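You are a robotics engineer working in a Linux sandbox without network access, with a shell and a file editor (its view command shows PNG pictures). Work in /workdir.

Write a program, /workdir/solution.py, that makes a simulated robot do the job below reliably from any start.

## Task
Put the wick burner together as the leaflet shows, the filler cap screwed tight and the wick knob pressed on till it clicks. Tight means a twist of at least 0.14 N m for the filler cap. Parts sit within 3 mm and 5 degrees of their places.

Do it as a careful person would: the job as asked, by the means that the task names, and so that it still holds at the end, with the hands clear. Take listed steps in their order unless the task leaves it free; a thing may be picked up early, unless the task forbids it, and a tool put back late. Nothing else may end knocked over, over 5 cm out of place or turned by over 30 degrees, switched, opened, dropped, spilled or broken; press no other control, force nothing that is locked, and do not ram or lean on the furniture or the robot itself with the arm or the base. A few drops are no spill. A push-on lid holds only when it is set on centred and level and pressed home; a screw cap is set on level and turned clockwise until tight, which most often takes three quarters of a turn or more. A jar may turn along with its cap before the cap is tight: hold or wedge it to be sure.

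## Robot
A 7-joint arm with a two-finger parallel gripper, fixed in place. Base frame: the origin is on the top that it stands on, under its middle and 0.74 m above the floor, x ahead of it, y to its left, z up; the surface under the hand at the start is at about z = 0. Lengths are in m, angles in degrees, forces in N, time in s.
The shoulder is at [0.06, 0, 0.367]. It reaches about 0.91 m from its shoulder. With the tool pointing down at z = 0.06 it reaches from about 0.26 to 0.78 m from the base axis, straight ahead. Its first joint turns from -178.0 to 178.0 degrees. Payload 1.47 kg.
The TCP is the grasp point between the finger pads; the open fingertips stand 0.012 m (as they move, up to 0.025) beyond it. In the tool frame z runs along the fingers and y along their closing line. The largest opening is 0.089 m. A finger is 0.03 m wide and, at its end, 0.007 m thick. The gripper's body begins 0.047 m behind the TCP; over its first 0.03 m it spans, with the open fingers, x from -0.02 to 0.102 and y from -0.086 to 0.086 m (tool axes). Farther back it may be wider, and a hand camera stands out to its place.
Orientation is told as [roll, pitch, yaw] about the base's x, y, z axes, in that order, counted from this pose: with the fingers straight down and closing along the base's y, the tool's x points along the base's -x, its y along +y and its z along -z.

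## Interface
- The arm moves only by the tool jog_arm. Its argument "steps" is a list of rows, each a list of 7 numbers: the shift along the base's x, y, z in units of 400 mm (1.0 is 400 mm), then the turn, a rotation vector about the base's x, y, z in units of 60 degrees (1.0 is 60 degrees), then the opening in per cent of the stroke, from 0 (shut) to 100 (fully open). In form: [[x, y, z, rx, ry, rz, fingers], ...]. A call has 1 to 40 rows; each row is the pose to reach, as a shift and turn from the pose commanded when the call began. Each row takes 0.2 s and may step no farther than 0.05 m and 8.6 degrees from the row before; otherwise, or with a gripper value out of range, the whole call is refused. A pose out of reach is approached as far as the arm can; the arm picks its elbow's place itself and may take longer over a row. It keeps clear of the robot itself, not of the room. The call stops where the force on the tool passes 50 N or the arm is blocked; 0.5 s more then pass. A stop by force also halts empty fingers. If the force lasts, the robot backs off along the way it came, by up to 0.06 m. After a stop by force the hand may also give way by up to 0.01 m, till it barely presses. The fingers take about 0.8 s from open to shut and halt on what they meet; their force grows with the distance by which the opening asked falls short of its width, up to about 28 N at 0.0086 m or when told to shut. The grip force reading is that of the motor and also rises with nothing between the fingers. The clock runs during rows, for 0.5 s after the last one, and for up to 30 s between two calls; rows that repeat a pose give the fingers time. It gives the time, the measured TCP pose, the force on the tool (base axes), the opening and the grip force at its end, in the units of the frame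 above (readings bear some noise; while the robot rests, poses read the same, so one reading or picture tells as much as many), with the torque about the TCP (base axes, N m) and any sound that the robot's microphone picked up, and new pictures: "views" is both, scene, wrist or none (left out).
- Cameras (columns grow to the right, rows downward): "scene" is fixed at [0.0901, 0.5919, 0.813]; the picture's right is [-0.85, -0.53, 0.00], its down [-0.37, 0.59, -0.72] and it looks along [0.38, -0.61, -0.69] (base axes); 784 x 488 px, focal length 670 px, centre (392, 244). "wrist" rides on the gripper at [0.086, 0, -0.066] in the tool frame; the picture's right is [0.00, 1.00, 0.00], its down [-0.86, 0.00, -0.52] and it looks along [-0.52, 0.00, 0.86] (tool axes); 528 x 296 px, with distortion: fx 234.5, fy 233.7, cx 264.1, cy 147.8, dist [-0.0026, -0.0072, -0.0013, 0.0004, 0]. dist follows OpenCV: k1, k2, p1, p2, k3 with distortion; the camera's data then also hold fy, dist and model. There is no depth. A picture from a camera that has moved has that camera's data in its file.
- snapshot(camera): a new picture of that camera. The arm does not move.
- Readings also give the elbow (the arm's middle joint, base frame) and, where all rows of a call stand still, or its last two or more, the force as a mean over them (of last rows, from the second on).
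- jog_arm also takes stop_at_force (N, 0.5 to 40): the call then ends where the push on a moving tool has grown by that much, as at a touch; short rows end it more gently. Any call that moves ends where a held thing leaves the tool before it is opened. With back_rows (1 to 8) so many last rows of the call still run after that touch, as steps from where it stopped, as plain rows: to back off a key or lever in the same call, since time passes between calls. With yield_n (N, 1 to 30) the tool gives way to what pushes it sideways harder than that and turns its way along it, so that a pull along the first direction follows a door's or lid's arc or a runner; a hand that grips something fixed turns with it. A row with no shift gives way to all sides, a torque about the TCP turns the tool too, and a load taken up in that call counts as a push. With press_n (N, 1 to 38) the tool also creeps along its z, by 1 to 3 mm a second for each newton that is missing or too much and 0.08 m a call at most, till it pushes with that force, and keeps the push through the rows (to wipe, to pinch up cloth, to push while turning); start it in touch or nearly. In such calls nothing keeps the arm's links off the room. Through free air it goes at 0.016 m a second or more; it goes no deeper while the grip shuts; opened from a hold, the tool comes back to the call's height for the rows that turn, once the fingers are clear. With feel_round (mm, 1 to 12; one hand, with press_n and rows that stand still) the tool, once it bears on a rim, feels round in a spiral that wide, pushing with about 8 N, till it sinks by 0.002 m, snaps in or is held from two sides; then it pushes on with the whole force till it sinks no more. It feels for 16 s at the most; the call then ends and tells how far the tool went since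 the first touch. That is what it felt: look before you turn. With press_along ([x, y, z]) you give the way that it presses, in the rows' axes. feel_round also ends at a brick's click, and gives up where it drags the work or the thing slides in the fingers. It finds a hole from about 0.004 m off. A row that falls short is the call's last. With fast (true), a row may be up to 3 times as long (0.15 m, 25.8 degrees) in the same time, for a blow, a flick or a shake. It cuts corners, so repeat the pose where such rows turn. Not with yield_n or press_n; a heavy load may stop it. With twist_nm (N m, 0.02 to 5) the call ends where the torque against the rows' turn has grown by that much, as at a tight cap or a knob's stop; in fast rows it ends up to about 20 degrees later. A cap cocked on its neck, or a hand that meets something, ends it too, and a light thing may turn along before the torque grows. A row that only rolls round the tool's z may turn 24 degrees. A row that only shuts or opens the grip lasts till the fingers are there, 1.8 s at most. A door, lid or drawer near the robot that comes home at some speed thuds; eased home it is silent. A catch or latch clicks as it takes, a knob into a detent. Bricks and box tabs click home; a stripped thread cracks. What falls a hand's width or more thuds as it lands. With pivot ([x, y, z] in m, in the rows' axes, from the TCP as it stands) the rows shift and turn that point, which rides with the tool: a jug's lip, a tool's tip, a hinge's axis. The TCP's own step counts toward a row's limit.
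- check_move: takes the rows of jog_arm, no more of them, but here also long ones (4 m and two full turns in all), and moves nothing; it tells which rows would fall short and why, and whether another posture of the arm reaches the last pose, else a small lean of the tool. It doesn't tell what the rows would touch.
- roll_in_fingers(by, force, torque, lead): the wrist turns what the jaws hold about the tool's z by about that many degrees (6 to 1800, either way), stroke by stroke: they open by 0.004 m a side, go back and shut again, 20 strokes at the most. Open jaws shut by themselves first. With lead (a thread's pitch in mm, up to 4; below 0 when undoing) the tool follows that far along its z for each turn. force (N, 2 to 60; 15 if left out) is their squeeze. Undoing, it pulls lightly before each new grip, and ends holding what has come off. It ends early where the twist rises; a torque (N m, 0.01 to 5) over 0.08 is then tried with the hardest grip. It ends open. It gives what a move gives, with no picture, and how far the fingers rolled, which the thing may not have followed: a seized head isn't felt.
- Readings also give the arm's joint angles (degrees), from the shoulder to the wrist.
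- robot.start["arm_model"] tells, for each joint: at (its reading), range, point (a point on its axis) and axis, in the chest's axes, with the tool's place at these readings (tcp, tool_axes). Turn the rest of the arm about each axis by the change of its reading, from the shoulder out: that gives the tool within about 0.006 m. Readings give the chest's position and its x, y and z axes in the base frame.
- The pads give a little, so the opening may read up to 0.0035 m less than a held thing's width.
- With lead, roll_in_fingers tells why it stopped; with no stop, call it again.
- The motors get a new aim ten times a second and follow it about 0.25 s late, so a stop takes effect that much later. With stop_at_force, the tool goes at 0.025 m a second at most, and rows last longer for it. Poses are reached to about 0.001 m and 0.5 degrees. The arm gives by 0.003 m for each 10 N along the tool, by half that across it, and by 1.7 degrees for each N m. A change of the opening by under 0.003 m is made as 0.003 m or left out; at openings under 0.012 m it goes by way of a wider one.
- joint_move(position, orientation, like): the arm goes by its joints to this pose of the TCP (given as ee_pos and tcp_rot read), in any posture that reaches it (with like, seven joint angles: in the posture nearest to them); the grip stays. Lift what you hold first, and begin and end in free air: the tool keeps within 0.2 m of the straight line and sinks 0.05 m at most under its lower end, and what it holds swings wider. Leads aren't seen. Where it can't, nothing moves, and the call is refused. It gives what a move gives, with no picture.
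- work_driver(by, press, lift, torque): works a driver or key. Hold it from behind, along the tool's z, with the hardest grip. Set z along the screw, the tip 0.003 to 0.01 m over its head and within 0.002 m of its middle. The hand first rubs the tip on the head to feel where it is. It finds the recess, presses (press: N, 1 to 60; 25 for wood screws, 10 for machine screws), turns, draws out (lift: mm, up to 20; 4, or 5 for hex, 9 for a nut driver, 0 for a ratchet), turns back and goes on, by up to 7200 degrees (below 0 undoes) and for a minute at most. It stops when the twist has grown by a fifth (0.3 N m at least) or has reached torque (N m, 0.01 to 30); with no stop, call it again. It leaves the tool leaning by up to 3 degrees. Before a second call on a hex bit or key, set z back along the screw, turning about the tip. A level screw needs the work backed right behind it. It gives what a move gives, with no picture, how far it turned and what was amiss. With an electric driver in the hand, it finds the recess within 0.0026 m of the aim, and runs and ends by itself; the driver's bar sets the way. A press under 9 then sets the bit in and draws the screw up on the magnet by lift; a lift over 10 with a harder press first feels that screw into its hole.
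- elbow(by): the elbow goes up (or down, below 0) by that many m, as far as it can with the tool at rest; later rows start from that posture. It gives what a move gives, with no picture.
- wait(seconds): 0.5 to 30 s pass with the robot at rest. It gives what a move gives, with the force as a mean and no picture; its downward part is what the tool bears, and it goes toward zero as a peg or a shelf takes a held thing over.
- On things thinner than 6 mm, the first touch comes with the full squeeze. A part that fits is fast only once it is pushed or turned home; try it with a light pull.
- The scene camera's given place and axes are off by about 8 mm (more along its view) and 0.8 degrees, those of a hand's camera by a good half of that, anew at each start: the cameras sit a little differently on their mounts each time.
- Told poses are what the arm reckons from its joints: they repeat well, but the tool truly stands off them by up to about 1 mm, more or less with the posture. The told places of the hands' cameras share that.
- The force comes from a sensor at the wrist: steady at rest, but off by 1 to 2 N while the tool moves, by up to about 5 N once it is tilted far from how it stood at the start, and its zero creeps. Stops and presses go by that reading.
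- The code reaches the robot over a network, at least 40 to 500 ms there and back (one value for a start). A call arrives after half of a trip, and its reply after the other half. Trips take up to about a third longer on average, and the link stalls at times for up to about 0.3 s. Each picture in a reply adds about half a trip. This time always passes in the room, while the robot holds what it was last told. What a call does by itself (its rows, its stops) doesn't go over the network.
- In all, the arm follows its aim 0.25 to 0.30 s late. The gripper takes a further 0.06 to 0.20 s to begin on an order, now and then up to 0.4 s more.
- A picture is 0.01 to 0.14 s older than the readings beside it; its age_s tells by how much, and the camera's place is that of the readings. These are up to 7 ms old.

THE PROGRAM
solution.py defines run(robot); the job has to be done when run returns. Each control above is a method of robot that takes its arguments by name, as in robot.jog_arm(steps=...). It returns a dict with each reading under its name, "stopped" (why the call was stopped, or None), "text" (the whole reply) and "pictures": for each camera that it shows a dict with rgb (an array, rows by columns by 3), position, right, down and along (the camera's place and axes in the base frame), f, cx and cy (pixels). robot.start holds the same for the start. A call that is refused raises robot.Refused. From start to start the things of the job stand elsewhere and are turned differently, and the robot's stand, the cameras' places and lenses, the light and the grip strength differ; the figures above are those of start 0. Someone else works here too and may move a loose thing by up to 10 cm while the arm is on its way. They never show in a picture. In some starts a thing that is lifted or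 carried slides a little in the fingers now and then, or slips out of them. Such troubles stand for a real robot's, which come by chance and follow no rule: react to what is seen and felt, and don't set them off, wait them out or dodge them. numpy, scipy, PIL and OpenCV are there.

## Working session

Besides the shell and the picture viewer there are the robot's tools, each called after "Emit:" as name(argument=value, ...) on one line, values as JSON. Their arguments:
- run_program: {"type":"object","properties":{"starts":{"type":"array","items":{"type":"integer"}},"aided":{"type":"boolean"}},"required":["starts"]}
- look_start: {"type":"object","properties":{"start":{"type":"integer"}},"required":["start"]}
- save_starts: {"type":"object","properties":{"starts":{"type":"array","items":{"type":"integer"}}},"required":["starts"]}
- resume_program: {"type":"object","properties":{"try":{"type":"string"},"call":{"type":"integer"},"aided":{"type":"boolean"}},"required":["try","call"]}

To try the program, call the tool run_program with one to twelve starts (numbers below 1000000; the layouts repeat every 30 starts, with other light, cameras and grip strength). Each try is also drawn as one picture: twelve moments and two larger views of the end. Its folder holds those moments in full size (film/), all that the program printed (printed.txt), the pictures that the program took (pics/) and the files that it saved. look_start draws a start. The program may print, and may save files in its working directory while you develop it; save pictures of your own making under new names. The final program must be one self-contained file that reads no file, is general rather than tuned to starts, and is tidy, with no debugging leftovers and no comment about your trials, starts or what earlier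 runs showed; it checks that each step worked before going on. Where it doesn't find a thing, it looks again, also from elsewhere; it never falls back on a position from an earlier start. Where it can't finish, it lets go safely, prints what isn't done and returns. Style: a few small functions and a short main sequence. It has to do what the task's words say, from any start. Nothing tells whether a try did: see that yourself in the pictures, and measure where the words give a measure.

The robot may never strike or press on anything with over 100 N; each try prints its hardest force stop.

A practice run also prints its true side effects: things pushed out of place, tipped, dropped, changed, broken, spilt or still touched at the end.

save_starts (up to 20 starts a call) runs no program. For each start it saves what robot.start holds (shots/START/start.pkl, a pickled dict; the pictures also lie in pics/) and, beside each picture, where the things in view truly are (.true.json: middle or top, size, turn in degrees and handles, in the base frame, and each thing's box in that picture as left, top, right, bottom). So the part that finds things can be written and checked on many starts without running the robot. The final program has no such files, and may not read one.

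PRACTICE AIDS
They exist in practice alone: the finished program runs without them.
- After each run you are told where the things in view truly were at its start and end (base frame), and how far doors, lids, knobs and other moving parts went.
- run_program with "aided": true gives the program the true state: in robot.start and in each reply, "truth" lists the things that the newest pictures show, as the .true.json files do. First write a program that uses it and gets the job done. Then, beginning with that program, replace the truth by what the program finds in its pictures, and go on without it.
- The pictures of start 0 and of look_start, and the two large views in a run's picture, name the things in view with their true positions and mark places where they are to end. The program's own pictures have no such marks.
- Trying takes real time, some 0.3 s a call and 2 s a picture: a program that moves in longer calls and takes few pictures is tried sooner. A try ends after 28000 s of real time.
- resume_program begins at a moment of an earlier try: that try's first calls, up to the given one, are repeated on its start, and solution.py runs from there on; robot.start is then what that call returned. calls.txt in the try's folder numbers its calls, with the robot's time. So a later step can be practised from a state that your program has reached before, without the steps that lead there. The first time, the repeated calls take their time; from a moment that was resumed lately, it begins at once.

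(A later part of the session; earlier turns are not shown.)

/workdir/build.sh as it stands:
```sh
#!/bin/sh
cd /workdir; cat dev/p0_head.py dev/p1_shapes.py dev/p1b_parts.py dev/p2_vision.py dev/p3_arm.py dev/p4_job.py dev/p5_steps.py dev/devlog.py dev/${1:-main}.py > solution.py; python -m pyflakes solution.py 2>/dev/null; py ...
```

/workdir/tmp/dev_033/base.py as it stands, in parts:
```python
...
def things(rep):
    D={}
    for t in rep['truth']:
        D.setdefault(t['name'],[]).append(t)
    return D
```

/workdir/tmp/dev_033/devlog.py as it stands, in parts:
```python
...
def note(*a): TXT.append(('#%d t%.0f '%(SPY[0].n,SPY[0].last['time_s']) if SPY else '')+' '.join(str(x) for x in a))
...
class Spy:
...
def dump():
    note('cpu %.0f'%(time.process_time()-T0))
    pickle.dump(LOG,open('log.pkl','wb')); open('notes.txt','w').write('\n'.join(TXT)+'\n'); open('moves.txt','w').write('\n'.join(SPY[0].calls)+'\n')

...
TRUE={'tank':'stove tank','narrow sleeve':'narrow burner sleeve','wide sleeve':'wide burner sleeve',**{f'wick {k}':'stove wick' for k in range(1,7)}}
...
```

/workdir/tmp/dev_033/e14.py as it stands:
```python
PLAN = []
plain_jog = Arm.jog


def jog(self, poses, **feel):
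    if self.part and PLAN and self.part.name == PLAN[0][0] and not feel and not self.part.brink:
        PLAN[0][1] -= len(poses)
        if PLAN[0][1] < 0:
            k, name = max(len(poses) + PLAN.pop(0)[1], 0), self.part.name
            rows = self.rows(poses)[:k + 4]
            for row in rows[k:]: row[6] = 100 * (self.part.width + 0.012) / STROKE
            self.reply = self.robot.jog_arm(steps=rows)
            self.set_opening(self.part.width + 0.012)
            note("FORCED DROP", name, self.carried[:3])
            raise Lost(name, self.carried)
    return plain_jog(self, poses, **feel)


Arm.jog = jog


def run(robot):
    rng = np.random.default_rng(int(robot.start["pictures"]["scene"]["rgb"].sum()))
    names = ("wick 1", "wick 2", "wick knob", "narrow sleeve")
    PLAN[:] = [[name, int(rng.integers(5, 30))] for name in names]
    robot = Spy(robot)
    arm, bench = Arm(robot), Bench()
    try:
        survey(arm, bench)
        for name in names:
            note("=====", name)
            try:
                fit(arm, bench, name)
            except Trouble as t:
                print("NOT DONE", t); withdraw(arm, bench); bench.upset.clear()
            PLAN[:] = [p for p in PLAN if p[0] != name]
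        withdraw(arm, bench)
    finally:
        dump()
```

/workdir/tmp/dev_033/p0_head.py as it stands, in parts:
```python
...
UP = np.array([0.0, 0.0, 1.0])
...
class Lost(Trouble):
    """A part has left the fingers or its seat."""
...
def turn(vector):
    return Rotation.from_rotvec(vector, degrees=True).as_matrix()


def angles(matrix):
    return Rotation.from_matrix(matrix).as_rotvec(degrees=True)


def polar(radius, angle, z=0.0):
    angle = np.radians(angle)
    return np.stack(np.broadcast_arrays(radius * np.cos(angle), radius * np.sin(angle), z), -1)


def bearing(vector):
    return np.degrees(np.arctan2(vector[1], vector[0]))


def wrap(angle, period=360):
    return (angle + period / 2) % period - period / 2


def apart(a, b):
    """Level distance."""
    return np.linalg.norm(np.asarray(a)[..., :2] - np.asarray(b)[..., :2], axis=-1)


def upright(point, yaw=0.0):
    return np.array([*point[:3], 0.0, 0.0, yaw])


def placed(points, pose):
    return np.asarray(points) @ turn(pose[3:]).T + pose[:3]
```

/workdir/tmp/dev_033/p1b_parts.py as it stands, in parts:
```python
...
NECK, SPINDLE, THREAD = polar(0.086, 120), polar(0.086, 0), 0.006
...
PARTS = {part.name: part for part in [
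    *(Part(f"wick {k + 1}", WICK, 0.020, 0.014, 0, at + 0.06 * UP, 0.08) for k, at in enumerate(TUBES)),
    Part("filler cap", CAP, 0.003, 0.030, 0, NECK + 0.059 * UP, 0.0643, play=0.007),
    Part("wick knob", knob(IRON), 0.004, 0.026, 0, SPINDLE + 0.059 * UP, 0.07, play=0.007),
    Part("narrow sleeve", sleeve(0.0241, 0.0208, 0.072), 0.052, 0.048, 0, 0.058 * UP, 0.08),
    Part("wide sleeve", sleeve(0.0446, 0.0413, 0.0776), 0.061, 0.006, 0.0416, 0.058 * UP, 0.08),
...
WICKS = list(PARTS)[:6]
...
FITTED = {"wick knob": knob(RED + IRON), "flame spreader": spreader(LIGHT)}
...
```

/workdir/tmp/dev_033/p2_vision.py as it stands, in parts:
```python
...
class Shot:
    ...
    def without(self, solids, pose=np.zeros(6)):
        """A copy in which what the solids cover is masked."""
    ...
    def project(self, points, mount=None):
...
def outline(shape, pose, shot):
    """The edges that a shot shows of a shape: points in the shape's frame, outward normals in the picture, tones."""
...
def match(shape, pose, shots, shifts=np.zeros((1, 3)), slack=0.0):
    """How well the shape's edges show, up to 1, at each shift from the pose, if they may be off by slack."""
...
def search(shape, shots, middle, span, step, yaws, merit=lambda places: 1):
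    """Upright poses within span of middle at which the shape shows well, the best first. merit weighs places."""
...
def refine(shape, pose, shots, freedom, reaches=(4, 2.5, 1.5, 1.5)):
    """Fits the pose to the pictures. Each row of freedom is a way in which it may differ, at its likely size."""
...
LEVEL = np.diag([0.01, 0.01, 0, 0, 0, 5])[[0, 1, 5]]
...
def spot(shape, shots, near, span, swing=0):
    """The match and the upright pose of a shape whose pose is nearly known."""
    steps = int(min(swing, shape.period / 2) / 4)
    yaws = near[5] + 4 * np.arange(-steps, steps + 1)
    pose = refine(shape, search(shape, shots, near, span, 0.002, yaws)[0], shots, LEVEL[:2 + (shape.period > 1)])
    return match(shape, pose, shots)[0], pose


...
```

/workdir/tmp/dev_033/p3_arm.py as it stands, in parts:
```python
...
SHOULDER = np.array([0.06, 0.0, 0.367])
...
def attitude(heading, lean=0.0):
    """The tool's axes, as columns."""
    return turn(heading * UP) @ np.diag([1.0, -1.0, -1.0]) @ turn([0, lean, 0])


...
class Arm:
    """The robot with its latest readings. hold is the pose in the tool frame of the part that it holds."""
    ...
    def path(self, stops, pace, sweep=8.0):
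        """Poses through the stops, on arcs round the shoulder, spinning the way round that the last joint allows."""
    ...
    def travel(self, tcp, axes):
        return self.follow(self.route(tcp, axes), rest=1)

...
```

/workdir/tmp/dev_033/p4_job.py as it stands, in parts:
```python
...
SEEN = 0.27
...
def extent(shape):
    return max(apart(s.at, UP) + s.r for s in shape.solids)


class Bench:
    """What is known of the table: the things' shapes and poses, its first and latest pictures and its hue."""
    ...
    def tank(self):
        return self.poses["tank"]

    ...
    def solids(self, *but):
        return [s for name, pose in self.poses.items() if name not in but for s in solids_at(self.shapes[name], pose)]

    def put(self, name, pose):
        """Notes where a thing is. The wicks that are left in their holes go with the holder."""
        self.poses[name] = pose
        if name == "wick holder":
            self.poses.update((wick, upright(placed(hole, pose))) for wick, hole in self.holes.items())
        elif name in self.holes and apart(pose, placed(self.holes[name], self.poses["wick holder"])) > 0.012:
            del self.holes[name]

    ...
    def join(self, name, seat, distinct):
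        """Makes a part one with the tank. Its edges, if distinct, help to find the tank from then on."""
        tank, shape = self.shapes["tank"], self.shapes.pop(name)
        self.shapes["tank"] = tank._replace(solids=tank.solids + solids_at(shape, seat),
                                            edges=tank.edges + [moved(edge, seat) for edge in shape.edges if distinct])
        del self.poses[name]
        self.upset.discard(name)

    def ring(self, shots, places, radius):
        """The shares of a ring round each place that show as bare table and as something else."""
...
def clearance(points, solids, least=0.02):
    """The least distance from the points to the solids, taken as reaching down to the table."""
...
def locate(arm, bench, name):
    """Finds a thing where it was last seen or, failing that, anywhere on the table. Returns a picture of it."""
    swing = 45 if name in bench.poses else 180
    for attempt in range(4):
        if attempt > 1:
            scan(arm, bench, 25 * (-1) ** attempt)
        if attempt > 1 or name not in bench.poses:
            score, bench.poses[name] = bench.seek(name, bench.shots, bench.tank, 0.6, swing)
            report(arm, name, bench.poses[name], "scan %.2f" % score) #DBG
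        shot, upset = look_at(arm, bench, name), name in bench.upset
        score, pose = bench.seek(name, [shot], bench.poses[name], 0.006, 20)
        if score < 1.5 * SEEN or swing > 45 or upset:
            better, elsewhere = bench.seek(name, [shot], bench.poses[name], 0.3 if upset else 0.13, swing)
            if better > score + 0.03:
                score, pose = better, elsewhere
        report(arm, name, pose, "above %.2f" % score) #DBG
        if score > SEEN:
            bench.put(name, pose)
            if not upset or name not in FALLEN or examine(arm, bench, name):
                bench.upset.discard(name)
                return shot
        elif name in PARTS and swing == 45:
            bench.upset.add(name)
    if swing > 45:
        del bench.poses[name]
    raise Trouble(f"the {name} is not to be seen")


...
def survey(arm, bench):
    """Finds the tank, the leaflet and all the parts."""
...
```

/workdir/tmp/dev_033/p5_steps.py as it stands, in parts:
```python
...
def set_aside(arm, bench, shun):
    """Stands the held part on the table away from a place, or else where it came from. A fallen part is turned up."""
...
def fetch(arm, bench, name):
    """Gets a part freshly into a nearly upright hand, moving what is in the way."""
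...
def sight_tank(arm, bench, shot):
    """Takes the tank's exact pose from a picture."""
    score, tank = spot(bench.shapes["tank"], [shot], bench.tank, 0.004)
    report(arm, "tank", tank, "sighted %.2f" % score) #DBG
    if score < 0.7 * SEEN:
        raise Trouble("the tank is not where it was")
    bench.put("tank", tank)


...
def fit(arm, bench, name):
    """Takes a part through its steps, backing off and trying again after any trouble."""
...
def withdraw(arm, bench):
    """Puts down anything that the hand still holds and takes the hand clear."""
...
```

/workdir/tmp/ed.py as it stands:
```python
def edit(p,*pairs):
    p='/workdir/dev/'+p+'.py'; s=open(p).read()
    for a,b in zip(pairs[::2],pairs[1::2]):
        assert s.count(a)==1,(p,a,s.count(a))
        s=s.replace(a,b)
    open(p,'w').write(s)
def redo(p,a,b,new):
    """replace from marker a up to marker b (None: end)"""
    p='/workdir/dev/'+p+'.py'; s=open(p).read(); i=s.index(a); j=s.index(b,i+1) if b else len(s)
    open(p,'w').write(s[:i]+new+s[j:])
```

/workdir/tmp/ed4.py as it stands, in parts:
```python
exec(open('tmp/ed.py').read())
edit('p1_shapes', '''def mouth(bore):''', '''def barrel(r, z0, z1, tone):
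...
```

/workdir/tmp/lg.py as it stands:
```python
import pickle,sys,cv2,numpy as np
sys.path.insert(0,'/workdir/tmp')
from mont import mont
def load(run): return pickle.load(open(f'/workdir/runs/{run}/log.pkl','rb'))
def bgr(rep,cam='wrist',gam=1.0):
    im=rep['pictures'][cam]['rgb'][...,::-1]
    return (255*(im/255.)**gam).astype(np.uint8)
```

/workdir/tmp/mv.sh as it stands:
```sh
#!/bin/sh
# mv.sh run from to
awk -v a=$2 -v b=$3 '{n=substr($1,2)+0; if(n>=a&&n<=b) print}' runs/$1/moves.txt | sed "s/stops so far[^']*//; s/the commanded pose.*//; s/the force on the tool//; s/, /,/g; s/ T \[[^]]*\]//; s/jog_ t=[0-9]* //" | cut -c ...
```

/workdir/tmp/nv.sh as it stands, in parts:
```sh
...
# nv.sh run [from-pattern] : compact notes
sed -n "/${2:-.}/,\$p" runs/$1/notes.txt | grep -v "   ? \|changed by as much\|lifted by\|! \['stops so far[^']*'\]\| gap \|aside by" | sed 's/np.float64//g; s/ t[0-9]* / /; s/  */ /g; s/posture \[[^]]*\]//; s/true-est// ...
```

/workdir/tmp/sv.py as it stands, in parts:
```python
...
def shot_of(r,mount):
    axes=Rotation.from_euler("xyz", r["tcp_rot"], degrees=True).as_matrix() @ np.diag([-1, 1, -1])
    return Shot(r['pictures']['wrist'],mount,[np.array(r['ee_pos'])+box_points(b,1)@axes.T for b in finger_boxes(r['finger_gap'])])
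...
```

```bash
cd /workdir && rm -rf tmp/dev_033 && cp -r dev tmp/dev_033 && cat > tmp/chk.py <<'E'
import sys,glob,re; sys.path.insert(0,'/workdir/tmp')
from sv import *
for d in sorted(glob.glob('/workdir/runs/%s_*'%sys.argv[1])):
    run=d.split('/')[-1]; L=load(run); P=[r for t,r in L if isinstance(r,dict) and r.get('truth')]
    E={}; tank=None
    for r in P:
        K=things(r)
        if 'stove tank' in K: tank=upright([*K['stove tank'][0]['centre'][:2],0],K['stove tank'][0]['yaw']-90)
        for n,p in PARTS.items():
            seat=placed(p.seat,tank); ts=K.get(TRUE.get(n,n),[])
            if n in WICKS: ts=[t for t in ts if apart(t['centre'],seat)<.012 and t['centre'][2]>.07]
            if ts:
                t=ts[0]; off=apart(t['centre'],seat)
                if n=='pan support': off=apart(t['centre'],placed([-.0065,0,0],tank))
                E[n]=(1e3*off,1e3*(t['foot_top_z'][0]-p.seat[2]+(.006 if n=='filler cap' else 0)),min(t['tilt'],180-t['tilt']))
    N=open(d+'/notes.txt').read()
    tw=[float(x) for x in re.findall(r'twist -?\d+ (-?\d\.\d+)\n',N)]
    print(run[9:],len(E),'max off %.1f'%max(e[0] for e in E.values()),'dz %.0f..%.0f'%(min(e[1] for e in E.values()),max(e[1] for e in E.values())),'tilt',max(e[2] for e in E.values()),'twist',tw[-1:] ,re.findall(r'tight after (\S+)',N),re.findall(r'pressed (\w+)',N),[(n,np.round(e,1).tolist()) for n,e in E.items() if e[0]>2 or abs(e[1])>1.5 or e[2]>2],re.findall(r'cpu \d+',N))
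E
python tmp/chk.py 033; grep -h "TROUBLE" runs/033_*/notes.txt | wc -l; grep "TROUBLE" runs/033_*/notes.txt | cut -c10-120
```

```text
144 13 max off 2.0 dz -1..0 tilt 0 twist [0.21] ['1080.0'] ['True'] [('flame spreader', [2.0, 0.0, 0.0])] ['cpu 101']
145 13 max off 1.2 dz -1..0 tilt 0 twist [0.21] ['1320.0'] ['True'] [] ['cpu 95']
146 13 max off 2.2 dz -1..0 tilt 0 twist [0.21] ['1020.0'] ['True'] [('flame spreader', [2.2, 0.0, 0.0])] ['cpu 91']
147 13 max off 1.4 dz -1..0 tilt 0 twist [0.24] ['1080.0'] ['True'] [] ['cpu 92']
148 13 max off 1.4 dz -1..0 tilt 0 twist [0.23] ['1040.0'] ['True'] [] ['cpu 93']
149 13 max off 2.2 dz -1..0 tilt 0 twist [0.24] ['1020.0'] ['True'] [('flame spreader', [2.2, 0.0, 0.0])] ['cpu 94']
150 13 max off 1.4 dz -1..0 tilt 0 twist [0.23] ['1080.0'] ['True'] [] ['cpu 90']
151 13 max off 1.5 dz -1..0 tilt 0 twist [0.21] ['1020.0'] ['True'] [] ['cpu 94']
152 13 max off 2.2 dz -1..0 tilt 0 twist [0.22] ['1020.0'] ['True'] [('flame spreader', [2.2, 0.0, 0.0])] ['cpu 104']
153 13 max off 1.4 dz -1..0 tilt 0 twist [0.28] ['1140.0'] ['True'] [] ['cpu 101']
154 13 max off 1.4 dz -1..0 tilt 0 twist [0.21] ['1200.0'] ['True'] [] ['cpu 90']
155 13 max off 1.0 dz -1..0 tilt 0 twist [0.22] ['1019.9999999999999'] ['True'] [] ['cpu 90']
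12
start144/notes.txt:#459 t883 TROUBLE narrow sleeve the grip missed
start144/notes.txt:#685 t1255 TROUBLE pan support it does not meet its seat
start145/notes.txt:#214 t384 TROUBLE wick 6 it is not where it was
start145/notes.txt:#235 t416 TROUBLE wick 6 the hand cannot get there
start147/notes.txt:#519 t955 TROUBLE wind shield the wind shield has slipped away
start148/notes.txt:#487 t950 TROUBLE wind shield the grip missed
start151/notes.txt:#250 t489 TROUBLE filler cap the grip missed
start151/notes.txt:#575 t1096 TROUBLE pan support the pan support has slipped away
start153/notes.txt:#503 t1006 TROUBLE flame spreader the flame spreader has slipped away
start153/notes.txt:#512 t1021 TROUBLE flame spreader it is not where it was
start153/notes.txt:#527 t1048 TROUBLE flame spreader it is not where it was
start153/notes.txt:#568 t1130 TROUBLE flame spreader the flame spreader has slipped away
```

```bash
cd /workdir && cat > tmp/nn.sh <<'E'
#!/bin/sh
# nn.sh run from to : compact notes by call number
awk -v a=$2 -v b=$3 '{n=substr($1,2)+0; if(n>=a&&n<=b) print}' runs/$1/notes.txt | grep -v "   ? \|changed by as much\|lifted by\|! \['stops so far[^']*'\]\|aside by" | sed 's/np.float64//g; s/ t[0-9]* / /; s/  */ /g; s/posture \[[^]]*\]//; s/true-est//' | cut -c1-${4:-140}
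E
sh tmp/nn.sh 033_start144 448 468; echo; sh tmp/nn.sh 033_start144 640 727 | grep -v "chose"; echo; sh tmp/nn.sh 033_start145 205 250; echo;  sh tmp/nn.sh 033_start148 478 494; echo; sh tmp/nn.sh 033_start151 240 256; echo; sh tmp/nn.sh 033_start153 500 548
```

```text
#449 tank sighted 0.60 [ 0.297 -0.42 0. ]  [-0.1 0.3 0. ] tilt 0 yaw 130.0 [ 0. 0. 39.8] 
#449 wick knob done 0.66 off 1.3 [ 0.363 -0.366 0.059]  [-0.4 1.5 -1. ] tilt 0 yaw 36.0 [ 0. 0. 39.8] 
#449 ===== narrow sleeve
#452 chose #0 of 26 twist 8 lean 0 room 20.0  [-42. 42. 6. 62. -4. 76. -6.]
#453 narrow sleeve above 0.56 [ 0.504 -0.367 0. ]  [-0.6 -1.2 0. ] tilt 0 yaw 117.0 [ 0. 0. 40.2] 
#455 chose #0 of 208 twist -0 lean 0 room 20.0  [-44. 32. 5. 103. -4. 45. 3.]
#456 narrow sleeve look 0.51 drawback 0 width 48 [ 0.503 -0.368 0. ]  [-0.2 0. 0. ] tilt 0 yaw 117.0 [ 0. 0. 40.2] 
#459 gap 0.0 [0.1, -0.3, 0.0]
#459 TROUBLE narrow sleeve the grip missed
#460 narrow sleeve trouble [ 0.503 -0.368 0. ]  [-31.2 57. 0. ] tilt 0 yaw 117.0 [ 0. 0. 40.2] 
#465 chose #0 of 26 twist -45 lean 0 room 20.0  [-45. 34. -1. 75. 1. 71. 44.]
#466 narrow sleeve above 0.40 [ 0.474 -0.311 0. ]  [-1.9 -0.5 0. ] tilt 0 yaw 117.0 [ 0. 0. 40.2] 

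#643 foot above seat 11.8 [-0.1, 0.1, -1.7]
#647 foot above seat 11.7 [0.0, 0.3, -1.3]
#651 foot above seat 10.7 [0.3, 0.2, -1.6]
#655 foot above seat 10.5 [0.3, -1.5, -1.5]
#659 foot above seat 11.7 [-0.1, 0.0, -1.8]
#663 foot above seat 11.5 [-0.1, 0.3, -1.2]
#667 foot above seat 11.8 [0.0, 0.2, -1.7]
#671 foot above seat 11.3 [0.3, -1.0, -1.7]
#675 foot above seat 10.2 [0.5, -1.1, -1.6]
#680 foot above seat 10.2 [-0.2, -0.9, -1.6]
#684 foot above seat 10.8 [2.8, -1.0, -1.6]
#685 TROUBLE pan support it does not meet its seat
#686 pan support trouble [ 0.369 -0.626 0. ]  [-77.2 203.9 175. ] tilt 0 yaw 132.0 [ 0. 0. 42.3] 
#689 aside at [ 0.3692 -0.6259 0. 0. 0. 42.322 ]
#693 foot above seat -0.1 [-0.1, 0.0, -2.1]
#699 pan support above 0.64 [ 0.368 -0.624 0. ]  [-3.5 -4.4 0. ] tilt 0 yaw 131.0 [ 0. 0. 40.3] 
#703 pan support look 0.49 drawback 0 width 26 [ 0.369 -0.625 0. ]  [-4.3 -3.3 0. ] tilt 0 yaw 131.0 [ 0. 0. 40.4] 
#706 gap 0.026 [-0.1, 0.4, 1.2]
#713 tank above 0.63 [ 0.298 -0.419 0. ]  [-0.5 -1.1 0. ] tilt 0 yaw 130.0 [ 0. 0. 39.9] 
#716 pan support hover by grip [ 0.298 -0.419 0.264]  [-4.6 -4.4 0.2] tilt 0 yaw 130.0 [ 0.3 0.2 40. ] 
#716 refit [0.4297] [0.3673]
#716 pan support hover by sight [ 0.297 -0.419 0.265]  [-4.2 -4. -0.6] tilt 0 yaw 130.0 [-0.2 -0.3 39.5] 
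#716 tank sighted 0.49 [ 0.297 -0.421 0. ]  [-0.5 1. 0. ] tilt 0 yaw 130.0 [ 0. 0. 39.9] 
#718 pan support close by grip [ 0.298 -0.422 0.192]  [-3.6 -3.4 -1. ] tilt 0 yaw 131.0 [-0.1 -0.1 39.9] 
#721 foot above seat 0.5 [0.1, 0.0, -2.6]
#725 tank sighted 0.40 [ 0.297 -0.421 0. ]  [0. 1.3 0. ] tilt 0 yaw 130.0 [ 0. 0. 40.1] 
#725 pan support done 0.51 off 0.6 [ 0.298 -0.421 0.16 ]  [-4.5 -3.6 0. ] tilt 0 yaw 130.0 [ 0. 0. 39.8] 
#727 cpu 101

#206 tank sighted 0.63 [ 0.51 -0.059 0. ]  [0. 1. 0.] tilt 0 yaw -176.0 [ 0. 0. 93.9] 
#206 wick 5 done 0.74 off 0.8 [ 0.543 -0.057 0.06 ]  [-0.1 0.4 0. ] tilt 0 yaw 170.0 [ 0. 0. 93.9] 
#206 ===== wick 6
#209 chose #0 of 27 twist -4 lean 0 room 20.0  [-10. -28. 5. 148. 3. 59. 1.]
#210 wick holder above 0.53 [ 0.299 -0.011 0. ]  [-1.8 0.7 0. ] tilt 0 yaw -174.0 [ -0. -0. -174.] 
#213 chose #0 of 48 twist 142 lean 16 room 10.5  [ 26. -24. -53. 170. -15. 39. -129.]
#214 wick 6 look 0.23 drawback 0 width 14 [ 0.264 -0.033 0.004]  [-0.7 0.6 0. ] tilt 0 yaw -174.0 [0. 0. 0.] 
#214 TROUBLE wick 6 it is not where it was
#215 wick 6 trouble [ 0.265 -0.032 0.004]  [-1.9 0.4 0. ] tilt 0 yaw -174.0 [0. 0. 0.] 
#221 chose #0 of 27 twist 42 lean 0 room 20.0  [ 12. -34. -2. 152. -1. 61. -41.]
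#222 wick holder above 0.44 [ 0.299 -0.01 0. ]  [-1.7 0. 0. ] tilt 0 yaw -174.0 [ -0. -0. -174.5] 
#224 chose #0 of 56 twist 40 lean -22 room 14.0  [ 5. -9. 4. 164. -20. 44. -24.]
#225 wick 6 look 0.69 drawback 0 width 14 [ 0.263 -0.032 0.004]  [-0.2 0.5 0. ] tilt 0 yaw -174.0 [0. 0. 0.] 
#228 gap 0.0132 [-0.1, 0.0, 0.2]
#234 chose #0 of 10 twist 11 lean 0 room 20.0  [ 7. 6. 5. 107. -1. 66. -10.]
#235 tank above 0.68 [ 0.511 -0.058 0. ]  [-0.6 -0.2 0. ] tilt 0 yaw -176.0 [ 0. 0. 94.] 
#235 TROUBLE wick 6 the hand cannot get there
#236 wick 6 trouble [ 0.263 -0.032 0.004]  [213.8 -28.5 56. ] tilt 0 yaw 171.0 [0. 0. 0.] 
#238 chose #0 of 152 twist 3 lean -22 room 19.2  [ 6. 53. 2. 68. -2. 81. -2.]
#238 aside at [ 0.5963 0.0629 0. 0. 0. 320. ]
#242 foot above seat 0.3 [-0.1, -0.1, 0.7]
#248 chose #0 of 23 twist -12 lean 0 room 20.0  [ 4. 31. 1. 79. -0. 70. 12.]
#249 wick 6 above 0.70 [0.6 0.064 0. ]  [-0.5 0.4 0. ] tilt 0 yaw 146.0 [ 0. 0. -40.] 

#480 chose #0 of 33 twist -5 lean 0 room 20.0  [-25. -25. -12. 146. -6. 59. 9.]
#481 wind shield above 0.80 [ 0.264 -0.15 0. ]  [-0.1 -0.2 0. ] tilt 0 yaw -173.0 [ 0. 0. 95.2] 
#483 chose #0 of 367 twist -2 lean -8 room 20.0  [-17. -24. -7. 164. -3. 48. 4.]
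#484 wind shield look 0.82 drawback 0 width 5 [ 0.265 -0.15 0. ]  [-0.8 -0.4 0. ] tilt 0 yaw -173.0 [ 0. 0. 95.2] 
#487 gap 0.0 [-0.1, -0.2, 0.1]
#487 TROUBLE wind shield the grip missed
#488 wind shield trouble [ 0.265 -0.15 0. ]  [58.2 46.6 0. ] tilt 0 yaw -173.0 [ 0. 0. 95.2] 
#493 chose #0 of 33 twist 41 lean 0 room 20.0  [-11. -31. -12. 150. -7. 60. -35.]
#494 wind shield above 0.50 [ 0.323 -0.103 0. ]  [-0.4 -0.4 0. ] tilt 0 yaw -173.0 [ 0. 0. 95.2] 

#243 chose #0 of 17 twist 71 lean 0 room 20.0  [ 4. 54. 9. 41. -7. 85. -69.]
#244 filler cap above 0.71 [0.731 0.003 0. ]  [ 0.1 -1.4 0. ] tilt 0 yaw -176.0 [ 0. 0. 89.] 
#246 chose #0 of 248 twist 29 lean 0 room 15.1  [ -0. 56. 1. 70. -1. 55. -29.]
#247 filler cap look 0.76 drawback 0 width 30 [0.731 0.003 0. ]  [ 0.1 -1.2 0. ] tilt 0 yaw -176.0 [ 0. 0. 89.] 
#250 gap 0.0 [0.2, -0.3, -0.2]
#250 TROUBLE filler cap the grip missed
#251 filler cap trouble [0.731 0.003 0. ]  [ 40.1 -61.2 0. ] tilt 0 yaw -175.0 [ 0. 0. 89.] 

#503 ! ['heard: thud', 'stopped in row 11: the held thing left the tool; the commanded pose is now the measured one']
#503 TROUBLE flame spreader the flame spreader has slipped away
#504 flame spreader trouble [0.757 0.092 0. ]  [ -88. -453. 0.] tilt 2 yaw -160.0 [ 0. 0. 79.7] 
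#508 chose #0 of 24 twist 49 lean 0 room 20.0  [ 3. 52. 9. 45. -7. 84. -47.]
#509 flame spreader above 0.28 [ 0.804 -0.166 0. ]  [-134.6 -195.1 0. ] tilt 0 yaw -160.0 [ 0. 0. 79.7] 
#511 chose #0 of 62 twist 3 lean 16 room 4.2  [-12. 63. -2. 59. 3. 42. -4.]
#512 flame spreader look 0.19 drawback 0 width 21 [ 0.807 -0.165 0. ]  [-138. -196.4 0. ] tilt 0 yaw -160.0 [ 0. 0. 79.7] 
#512 TROUBLE flame spreader it is not where it was
#513 flame spreader trouble [ 0.804 -0.166 0. ]  [-134.6 -195.1 0. ] tilt 0 yaw -160.0 [ 0. 0. 79.7] 
#519 chose #0 of 8 twist -138 lean 0 room 20.0  [-12. 59. -14. 33. 12. 88. 134.]
#520 flame spreader above 0.27 [ 0.893 -0.033 0. ]  [-223.6 -328.1 0. ] tilt 0 yaw -160.0 [ 0. 0. 79.7] 
#522 chose #0 of 8 twist -138 lean 0 room 20.0  [-12. 59. -15. 33. 12. 89. 134.]
#523 flame spreader above 0.33 [ 0.901 -0.027 0. ]  [-231.6 -334.1 0. ] tilt 0 yaw -160.0 [ 0. 0. 79.7] 
#526 chose #0 of 3 twist 2 lean 40 room 20.0  [ -7. 60. 5. 78. -14. 2. 7.]
#527 flame spreader look 0.01 drawback 0 width 21 [ 0.894 -0.026 0. ]  [-224.6 -335.1 0. ] tilt 0 yaw -160.0 [ 0. 0. 79.7] 
#527 TROUBLE flame spreader it is not where it was
#528 flame spreader trouble [ 0.901 -0.027 0. ]  [-231.6 -334.1 0. ] tilt 0 yaw -160.0 [ 0. 0. 79.7] 
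#534 chose #0 of 5 twist -143 lean -15 room 20.0  [-12. 41. 3. 72. 8. 54. 140.]
#535 flame spreader above 0.23 [ 0.804 -0.164 0. ]  [-134.7 -197.5 0. ] tilt 0 yaw -160.0 [ 0. 0. 79.7] 
#538 chose #1 of 5 twist -143 lean -15 room 20.0  [-12. 41. 2. 72. 9. 54. 140.]
#539 flame spreader above 0.24 [ 0.803 -0.164 0. ]  [-134.2 -197. 0. ] tilt 0 yaw -160.0 [ 0. 0. 79.7] 
```

```bash
cd /workdir && sh tmp/nn.sh 033_start144 590 642 170| grep -v "chose"; sh tmp/mv.sh 033_start144 620 630 150; grep -h "pan support \(hover by\|close\)" runs/033_*/notes.txt | sed 's/  */ /g' | cut -d' ' -f5- | cut -c1-130; grep -c "foot above" runs/033_*/notes.txt | cut -d: -f2 | tr '\n' ' '
```

```text
#591 drawn [-0.1321 0.0687 -0.0024] [0.8, -0.9, 0.8]
#597 pan support above 0.57 [ 0.365 -0.626 0. ]  [-0. -4.5 0. ] tilt 0 yaw 133.0 [ 0. 0. 42.3] 
#601 pan support look 0.50 drawback 0 width 26 [ 0.369 -0.626 0. ]  [-4.2 -4.1 0. ] tilt 0 yaw 133.0 [ 0. 0. 42.3] 
#604 gap 0.026 [-0.1, 0.1, 0.4]
#611 tank above 0.52 [ 0.298 -0.422 0. ]  [-1.4 1.9 0. ] tilt 0 yaw 130.0 [ 0. 0. 47.4] 
#614 pan support hover by grip [ 0.299 -0.422 0.264]  [-4.3 -5.3 -0.6] tilt 0 yaw 138.0 [ 0.1 0. 47.5] 
#614 refit [0.3899] [0.3295]
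#614 pan support hover by sight [ 0.299 -0.422 0.264]  [-3.6 -5. -0.7] tilt 0 yaw 138.0 [ 0.2 0.1 47.3] 
#614 tank sighted 0.34 [ 0.297 -0.42 0. ]  [-0.4 0.2 0. ] tilt 0 yaw 130.0 [ 0. 0. 43.7] 
#616 pan support close by grip [ 0.297 -0.421 0.192]  [-3. -4.5 0.1] tilt 0 yaw 134.0 [-0.4 -0.1 43.9] 
#619 foot above seat 11.9 [0.3, -0.4, -2.0]
#623 foot above seat 11.2 [0.6, 0.7, -2.4]
#627 foot above seat 11.9 [-0.1, 0.2, -1.9]
#631 foot above seat 11.7 [0.1, 0.3, -1.8]
#635 foot above seat 11.8 [0.1, 0.0, -1.9]
#639 foot above seat 11.3 [1.3, -2.8, -2.1]
#620 [0.3442,-0.3769,0.2029] [-0.2,-0.2,134.1] F [0.2,0.0,-2.7] gap 0.026 28.5 J [-72.9,11.2,20.2,126.0,-5.2,43.8,-3.4]  
#621 [0.3442,-0.377,0.2029] [-0.2,-0.1,134.1] F [0.3,-0.2,-2.7] gap 0.026 28.0 J [-72.9,11.2,20.2,126.0,-5.2,43.8,-3.4] {'stop_at_force': 4} 
#622 [0.3447,-0.3772,0.1999] [-0.2,-0.1,134.2] F [0.0,0.2,-1.7] gap 0.0255 28.1 J [-72.7,11.6,20.1,126.1,-5.5,43.2,-3.2] {'stop_at_force': 4} ["stoppe
#623 [0.3445,-0.3769,0.1997] [-0.4,0.0,133.9] F [0.6,0.7,-2.4] gap 0.0255 27.7 J [-72.7,11.5,20.0,126.3,-5.2,43.0,-3.2] {'stop_at_force': 4} ["stopped
#624 [0.3444,-0.3769,0.2042] [-0.3,0.1,134.0] F [0.0,-0.1,-2.6] gap 0.0255 28.1 J [-72.7,10.9,20.0,126.2,-4.9,43.5,-3.5]  
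#625 [0.3448,-0.3756,0.2027] [-0.3,0.1,134.0] F [-0.1,-0.2,-2.9] gap 0.0255 27.7 J [-72.6,10.9,20.0,126.4,-5.0,43.3,-3.3] {'stop_at_force': 4} 
#626 [0.3443,-0.3751,0.2003] [-0.3,0.1,134.0] F [0.2,-0.1,-1.6] gap 0.0255 27.1 J [-72.5,11.2,19.9,126.6,-5.1,42.9,-3.3] {'stop_at_force': 4} ["stoppe
#627 [0.3443,-0.3751,0.2003] [-0.3,0.1,134.0] F [-0.1,0.2,-1.9] gap 0.0255 27.9 J [-72.5,11.1,19.8,126.7,-5.1,42.8,-3.3] {'stop_at_force': 4} ["stoppe
#628 [0.3445,-0.3751,0.203] [-0.3,0.1,134.0] F [0.1,0.1,-2.8] gap 0.0255 27.9 J [-72.5,10.8,19.9,126.5,-4.8,43.3,-3.4]  
#629 [0.3431,-0.3756,0.2031] [-0.3,0.1,134.0] F [0.0,0.1,-2.9] gap 0.0255 28.2 J [-72.6,10.7,19.8,126.7,-4.8,43.3,-3.6] {'stop_at_force': 4} 
#630 [0.3428,-0.376,0.2001] [-0.3,0.2,134.0] F [0.3,0.3,-1.8] gap 0.0255 27.7 J [-72.5,11.0,19.6,126.8,-5.0,42.7,-3.6] {'stop_at_force': 4} ["stopped 
hover by grip [ 0.299 -0.422 0.264] true-est [-4.3 -5.3 -0.6] tilt 0 yaw 138.0 [ 0.1 0. 47.5] 
hover by sight [ 0.299 -0.422 0.264] true-est [-3.6 -5. -0.7] tilt 0 yaw 138.0 [ 0.2 0.1 47.3] 
close by grip [ 0.297 -0.421 0.192] true-est [-3. -4.5 0.1] tilt 0 yaw 134.0 [-0.4 -0.1 43.9] 
hover by grip [ 0.298 -0.419 0.264] true-est [-4.6 -4.4 0.2] tilt 0 yaw 130.0 [ 0.3 0.2 40. ] 
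hover by sight [ 0.297 -0.419 0.265] true-est [-4.2 -4. -0.6] tilt 0 yaw 130.0 [-0.2 -0.3 39.5] 
close by grip [ 0.298 -0.422 0.192] true-est [-3.6 -3.4 -1. ] tilt 0 yaw 131.0 [-0.1 -0.1 39.9] 
hover by grip [ 0.507 -0.06 0.264] true-est [-0.3 -7.1 0. ] tilt 0 yaw -177.0 [-0.1 -0.4 93.3] 
hover by sight [ 0.507 -0.061 0.264] true-est [ 0.4 -5.7 -0. ] tilt 0 yaw -177.0 [-0.5 -0.4 93.1] 
close by grip [ 0.509 -0.06 0.192] true-est [ 0.3 -5.7 0.1] tilt 0 yaw -177.0 [-0.2 -0.1 93.6] 
hover by grip [ 0.489 -0.101 0.264] true-est [ 0.2 -7.1 -0.7] tilt 0 yaw -175.0 [ 0.4 0. 95.3] 
hover by sight [ 0.489 -0.101 0.264] true-est [-0.4 -7.5 -1. ] tilt 0 yaw -175.0 [ 0.2 -0.5 94.8] 
close by grip [ 0.489 -0.1 0.193] true-est [ 0.1 -7.5 -0.9] tilt 0 yaw -175.0 [-0.3 0.1 95.3] 
hover by grip [0.495 0.059 0.264] true-est [ 1.3 -7.3 -0.6] tilt 0 yaw -177.0 [ 0.2 -0.1 93.2] 
hover by sight [0.495 0.059 0.264] true-est [ 1.4 -7.1 -0.6] tilt 0 yaw -177.0 [-0.3 0.2 92.8] 
close by grip [0.494 0.059 0.192] true-est [ 1.2 -7.1 -0.7] tilt 0 yaw -177.0 [-0.1 -0.1 93.2] 
hover by grip [ 0.499 -0.096 0.264] true-est [-0.4 -7.4 0.1] tilt 0 yaw -177.0 [ 0. 0. 94.3] 
hover by sight [ 0.499 -0.096 0.264] true-est [ 0.5 -7.3 -0.1] tilt 0 yaw -177.0 [-0.2 0.2 93.9] 
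close by grip [ 0.502 -0.096 0.192] true-est [-0.2 -6.7 -0.1] tilt 0 yaw -175.0 [ 0.1 0.1 95.5] 
hover by grip [ 0.299 -0.392 0.264] true-est [-5. -4.8 -0. ] tilt 0 yaw 132.0 [-0.1 -0. 41.8] 
hover by sight [ 0.298 -0.393 0.264] true-est [-4.2 -4. 0. ] tilt 0 yaw 132.0 [-0.1 0.1 41.8] 
close by grip [ 0.299 -0.394 0.192] true-est [-4.2 -4.3 0.1] tilt 0 yaw 133.0 [ 0.1 0.3 42.9] 
hover by grip [ 0.499 -0.109 0.265] true-est [-1.1 -6.5 -0.6] tilt 0 yaw 170.0 [ 0.2 -0.1 80.7] 
hover by sight [ 0.499 -0.11 0.265] true-est [-0.8 -5.4 -0.5] tilt 0 yaw 170.0 [ 0.3 0.4 80.4] 
close by grip [ 0.5 -0.11 0.192] true-est [-1. -6. -0.8] tilt 0 yaw 171.0 [-0.2 0.5 80.9] 
hover by grip [ 0.512 -0.093 0.264] true-est [ 0.4 -7.5 -11.5] tilt 2 yaw 178.0 [ 0.2 0.2 89.1] 
hover by sight [ 0.512 -0.093 0.258] true-est [ 0.2 -7.3 -4.6] tilt 2 yaw 178.0 [ 2.6 -1.5 87.7] 
close by grip [ 0.512 -0.092 0.192] true-est [-0.1 -6.7 -4.5] tilt 2 yaw 179.0 [-0.2 0.1 88.7] 
hover by grip [ 0.493 -0.066 0.264] true-est [ 1.3 -7. 0.4] tilt 0 yaw -180.0 [ 0.1 0.3 90.6] 
hover by sight [ 0.493 -0.066 0.265] true-est [ 0.8 -6.6 -0.5] tilt 0 yaw -180.0 [-0.2 0.1 89.8] 
close by grip [ 0.493 -0.068 0.192] true-est [ 1.2 -6.3 -0.2] tilt 0 yaw -180.0 [-0.3 0. 89.8] 
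hover by grip [ 0.499 -0.034 0.264] true-est [-1.5 -6.2 -0.7] tilt 0 yaw 170.0 [ 0.2 0.1 80.1] 
hover by sight [ 0.498 -0.035 0.264] true-est [-0.4 -5.1 -0.8] tilt 0 yaw 170.0 [ 0.4 0.5 79.7] 
close by grip [ 0.5 -0.034 0.192] true-est [-0.4 -5.4 -0.3] tilt 0 yaw 170.0 [-0.2 -0. 80.2] 
hover by grip [ 0.504 -0.04 0.263] true-est [ 2.5 -7.6 -1.1] tilt 0 yaw -180.0 [ 0.4 0.2 91.1] 
hover by sight [ 0.504 -0.041 0.263] true-est [ 2.2 -7. -0.8] tilt 0 yaw -180.0 [-0.1 0.4 91.1] 
close by grip [ 0.503 -0.04 0.192] true-est [ 1.2 -6.3 0.5] tilt 0 yaw 180.0 [-0.1 -0.1 90.6] 
hover by grip [ 0.507 -0.112 0.263] true-est [ 1.7 -5.9 1.6] tilt 0 yaw -173.0 [ 0.2 -0.1 97.2] 
hover by sight [ 0.507 -0.113 0.265] true-est [ 1.6 -5.1 0.2] tilt 0 yaw -173.0 [-0.3 0. 96.9] 
close by grip [ 0.507 -0.112 0.192] true-est [ 0.8 -4.8 -0.3] tilt 0 yaw -172.0 [-0.2 -0.2 97.4] 
33 15 14 14 13 16 14 15 21 14 16 14 
```

```bash
cd /workdir && cat > tmp/ty.py <<'E'
# tank yaw profile when the support is in the hand
import sys,glob; sys.path.insert(0,'/workdir/tmp')
from sv import *
def full_tank(upto):
    b=Bench()
    for n,p in PARTS.items():
        if n==upto: break
        b.poses[n]=0; b.join(n,upright(p.seat-THREAD*UP*(n=='filler cap')),n not in FITTED and 'sleeve' not in n)
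    return b.shapes['tank']
def cases(pat,name='pan support'):
  for d in sorted(glob.glob('/workdir/runs/'+pat)):
    run=d.split('/')[-1]; L=load(run); m=[r for t,r in L if t=='mount'][0]; P=[(t,r) for t,r in L if isinstance(r,dict) and 'call' in r]
    for i,(t,r) in enumerate(P):
        if t==name+' hover':
            hold=[e[3]['hold'] for e in r['est'] if e[1]=='hover by grip'][0]
            for t2,r2 in P[i-1:i+1]:
                axes=Rotation.from_euler("xyz", r2["tcp_rot"], degrees=True).as_matrix() @ np.diag([-1, 1, -1])
                carried=np.r_[r2['ee_pos']+axes@hold[:3],angles(axes@turn(hold[3:]))]
                s=shot_of(r2,m).without(PARTS[name].shape.solids,carried); T=things(r2).get('stove tank')
                if T: yield run,r2['call'],t2,s,upright([*T[0]['centre'][:2],0],T[0]['yaw']-90),[e[2] for e in r2['est'] if e[0]=='tank'][-1]
if __name__=='__main__':
  sh=full_tank('pan support'); ims=[]
  for run,call,t,s,true,est in cases('03[13]_*'):
    prof=[match(sh,upright(refine(sh,true+[0,0,0,0,0,y],[s],LEVEL[:2]),true[5]+y),[s])[0] for y in (-8,-4,-2,0,2,4,8)]
    print(run[9:],call,t[-5:],'err %.1f'%wrap(est[5]-true[5]),np.round(prof,2))
    if '144' in run and call<700:
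        im=bgr(s.data and {'pictures':{'wrist':s.data}},gam=.6).copy(); im[s.free==0,0]=200; im=cv2.resize(im,None,fx=1.8,fy=1.8,interpolation=cv2.INTER_CUBIC)
        for p,col in ((true,(0,255,0)),(est,(0,0,255))):
            for q in s.project(placed(outline(sh,p,s)[0],p))*1.8+.4: cv2.circle(im,(int(q[0]),int(q[1])),1,col,-1)
        ims.append(im)
  cv2.imwrite('tmp/a.png',np.hstack(ims))
E
python tmp/ty.py
```

```text
132 540 above err 0.3 [0.49 0.58 0.58 0.62 0.58 0.52 0.49]
132 543 hover err 0.6 [0.28 0.37 0.4  0.59 0.52 0.39 0.23]
133 543 above err -0.3 [0.58 0.66 0.64 0.65 0.64 0.62 0.5 ]
133 546 hover err -0.1 [0.22 0.36 0.5  0.64 0.52 0.38 0.26]
134 556 above err -0.4 [0.2  0.44 0.52 0.51 0.51 0.4  0.33]
134 559 hover err -0.2 [0.19 0.34 0.49 0.62 0.41 0.32 0.18]
135 968 above err -0.1 [0.56 0.63 0.7  0.7  0.68 0.67 0.56]
135 971 hover err -0.3 [0.24 0.37 0.52 0.57 0.43 0.39 0.28]
136 900 above err -0.4 [0.37 0.46 0.6  0.62 0.56 0.53 0.36]
136 903 hover err -0.4 [0.31 0.36 0.46 0.5  0.43 0.34 0.24]
138 658 above err -0.8 [0.18 0.35 0.53 0.53 0.53 0.39 0.36]
138 661 hover err -0.7 [0.22 0.35 0.5  0.63 0.43 0.37 0.29]
139 604 above err -0.2 [0.18 0.44 0.53 0.54 0.49 0.38 0.29]
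139 607 hover err -0.2 [0.23 0.37 0.52 0.61 0.51 0.36 0.29]
143 609 above err 0.5 [0.27 0.33 0.58 0.58 0.54 0.48 0.39]
143 612 hover err 0.6 [0.25 0.29 0.39 0.54 0.45 0.36 0.15]
144 611 above err 7.4 [0.24 0.44 0.53 0.48 0.51 0.41 0.46]
144 614 hover err 3.7 [0.25 0.35 0.51 0.63 0.49 0.33 0.16]
144 713 above err -0.1 [0.22 0.44 0.58 0.67 0.51 0.52 0.36]
144 716 hover err -0.1 [0.31 0.35 0.43 0.5  0.48 0.36 0.24]
145 624 above err 0.5 [0.24 0.31 0.5  0.63 0.59 0.5  0.41]
145 627 hover err 0.5 [0.25 0.34 0.39 0.58 0.51 0.39 0.21]
146 568 above err 0.2 [0.28 0.43 0.47 0.62 0.51 0.44 0.32]
146 571 hover err 0.3 [0.33 0.35 0.44 0.49 0.52 0.36 0.21]
147 596 above err 0.1 [0.42 0.43 0.49 0.52 0.48 0.44 0.27]
147 599 hover err 0.0 [0.21 0.28 0.42 0.53 0.36 0.31 0.15]
148 552 above err 0.7 [0.28 0.32 0.49 0.55 0.55 0.5  0.4 ]
148 555 hover err 0.9 [0.23 0.35 0.4  0.52 0.51 0.4  0.3 ]
149 628 above err -0.0 [0.24 0.42 0.58 0.54 0.58 0.46 0.4 ]
149 631 hover err 0.6 [0.26 0.3  0.37 0.54 0.52 0.38 0.26]
150 569 above err -0.4 [0.27 0.53 0.6  0.55 0.52 0.41 0.33]
150 572 hover err -0.1 [0.26 0.37 0.53 0.61 0.47 0.34 0.26]
151 596 above err -0.2 [0.31 0.39 0.49 0.6  0.51 0.42 0.24]
151 599 hover err -0.3 [0.28 0.31 0.41 0.48 0.42 0.31 0.21]
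152 641 above err -0.5 [0.29 0.39 0.54 0.63 0.51 0.47 0.27]
152 644 hover err -0.8 [0.3  0.36 0.46 0.47 0.45 0.32 0.2 ]
153 659 above err 0.1 [0.37 0.44 0.51 0.5  0.48 0.45 0.27]
153 662 hover err 0.1 [0.27 0.35 0.45 0.62 0.48 0.37 0.2 ]
154 590 above err 0.8 [0.27 0.38 0.51 0.54 0.52 0.38 0.29]
154 593 hover err 0.9 [0.24 0.36 0.41 0.49 0.49 0.41 0.28]
155 601 above err 0.5 [0.3  0.36 0.47 0.58 0.55 0.52 0.45]
155 604 hover err 0.3 [0.28 0.39 0.5  0.6  0.49 0.39 0.32]
```

View /workdir/tmp/a.png

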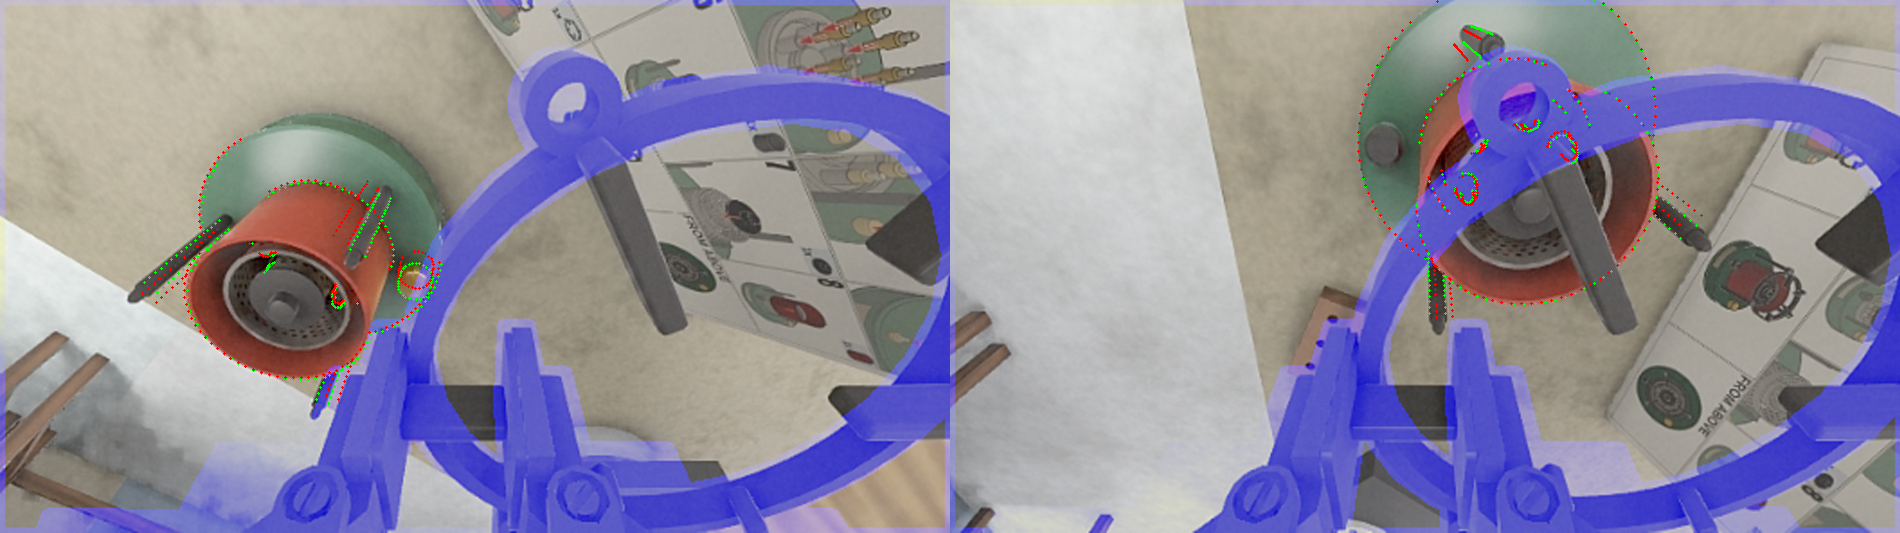

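```bash
cd /workdir && python - <<'E'
exec(open('tmp/ed.py').read())
edit('p2_vision',"""    pose = refine(shape, search(shape, shots, near, span, 0.002, yaws)[0], shots, LEVEL[:2 + (shape.period > 1)])
    return match(shape, pose, shots)[0], pose
""","""    poses = [refine(shape, pose, shots, LEVEL[:2 + (shape.period > 1)])
             for pose in search(shape, shots, near, span, 0.002, yaws)[:2]]
    return max([(match(shape, pose, shots)[0], pose) for pose in poses], key=first)
""")
edit('p5_steps','[shot], bench.tank, 0.004)','[shot], bench.tank, 0.004, 12)')
edit('p4_job',"""        if score > SEEN:
            bench.put(name, pose)
            if not upset""","""        if score > (1.4 if upset and attempt < 2 else 1) * SEEN:
            bench.put(name, pose)
            if not upset""")
open('dev/e14.py','w').write('''PLAN = []
RNG = []


def place(arm, bench, name):
    fetch(arm, bench, name)
    if name in PLAN:
        PLAN.remove(name); rng = RNG[0]
        places = [p for p in bench.tank[:3] + polar(rng.uniform(0.13, 0.28, 300), rng.uniform(0, 360, 300))
                  if clearance(p[None], bench.solids(name), 0.2) > 0.015 + extent(PARTS[name].shape) and 0.25 < apart(p, SHOULDER) < 0.68
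                  and bench.ring(bench.shots, p[None], 0.03)[0] > 0.7 and (p - bench.tank[:3]) @ polar(1, bench.outward + 90) < 0.08]
        p = places[0]; axes = attitude(bearing(p - SHOULDER))
        tcp = p + rng.uniform(0.2, 0.3) * UP - (axes @ arm.hold[:3]) * [1, 1, 0]
        arm.travel(tcp - 0.02 * UP, axes)
        width, arm.part = arm.part.width, None
        arm.opening = width + 0.012
        way = polar(0.008, rng.uniform(0, 360), 0.005)
        arm.jog([(arm.tcp + k * way, turn(k * polar(2.5, 77)) @ axes) for k in range(1, 5)])
        note("FORCED DROP", name, arm.carried[:3])
        raise Lost(name, arm.carried)
    set_aside(arm, bench, SHOULDER)


def inspect(arm, bench, name): note("RECOVERED", name)
def screw_tight(arm, bench, name): pass
press_home = screw_tight


def run(robot):
    RNG.append(np.random.default_rng(int(robot.start["pictures"]["scene"]["rgb"].sum())))
    names = ["wick 1", "wick knob", "narrow sleeve", ["filler cap", "flame spreader", "wind shield"][RNG[0].integers(3)]]
    PLAN[:] = names
    robot = Spy(robot)
    arm, bench = Arm(robot), Bench()
    try:
        survey(arm, bench)
        for name in names:
            note("=====", name)
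            if robot.last["time_s"] > 2200: break
            try:
                fit(arm, bench, name)
            except Trouble as t:
                print("NOT DONE", t); withdraw(arm, bench); bench.upset.clear()
        withdraw(arm, bench)
    finally:
        dump()
''')
E
./build.sh e14; python - <<'E'
import sys; sys.path.insert(0,'/workdir/tmp')
from ty import *
sh=full_tank('pan support'); E=[]
for run,call,t,s,true,est in cases('03[13]_*'):
    if t.endswith('hover'):
        E.append([round(wrap(spot(sh,[s],true+[.001,-.001,0,0,0,y],.004,12)[1][5]-true[5]),1) for y in (-9,-3,0,7.4)])
print(np.abs(E).max(0), np.abs(E).mean(0))
E
```

```text
[2. 1. 2. 2.] [0.4524 0.3857 0.5429 0.4667]
```

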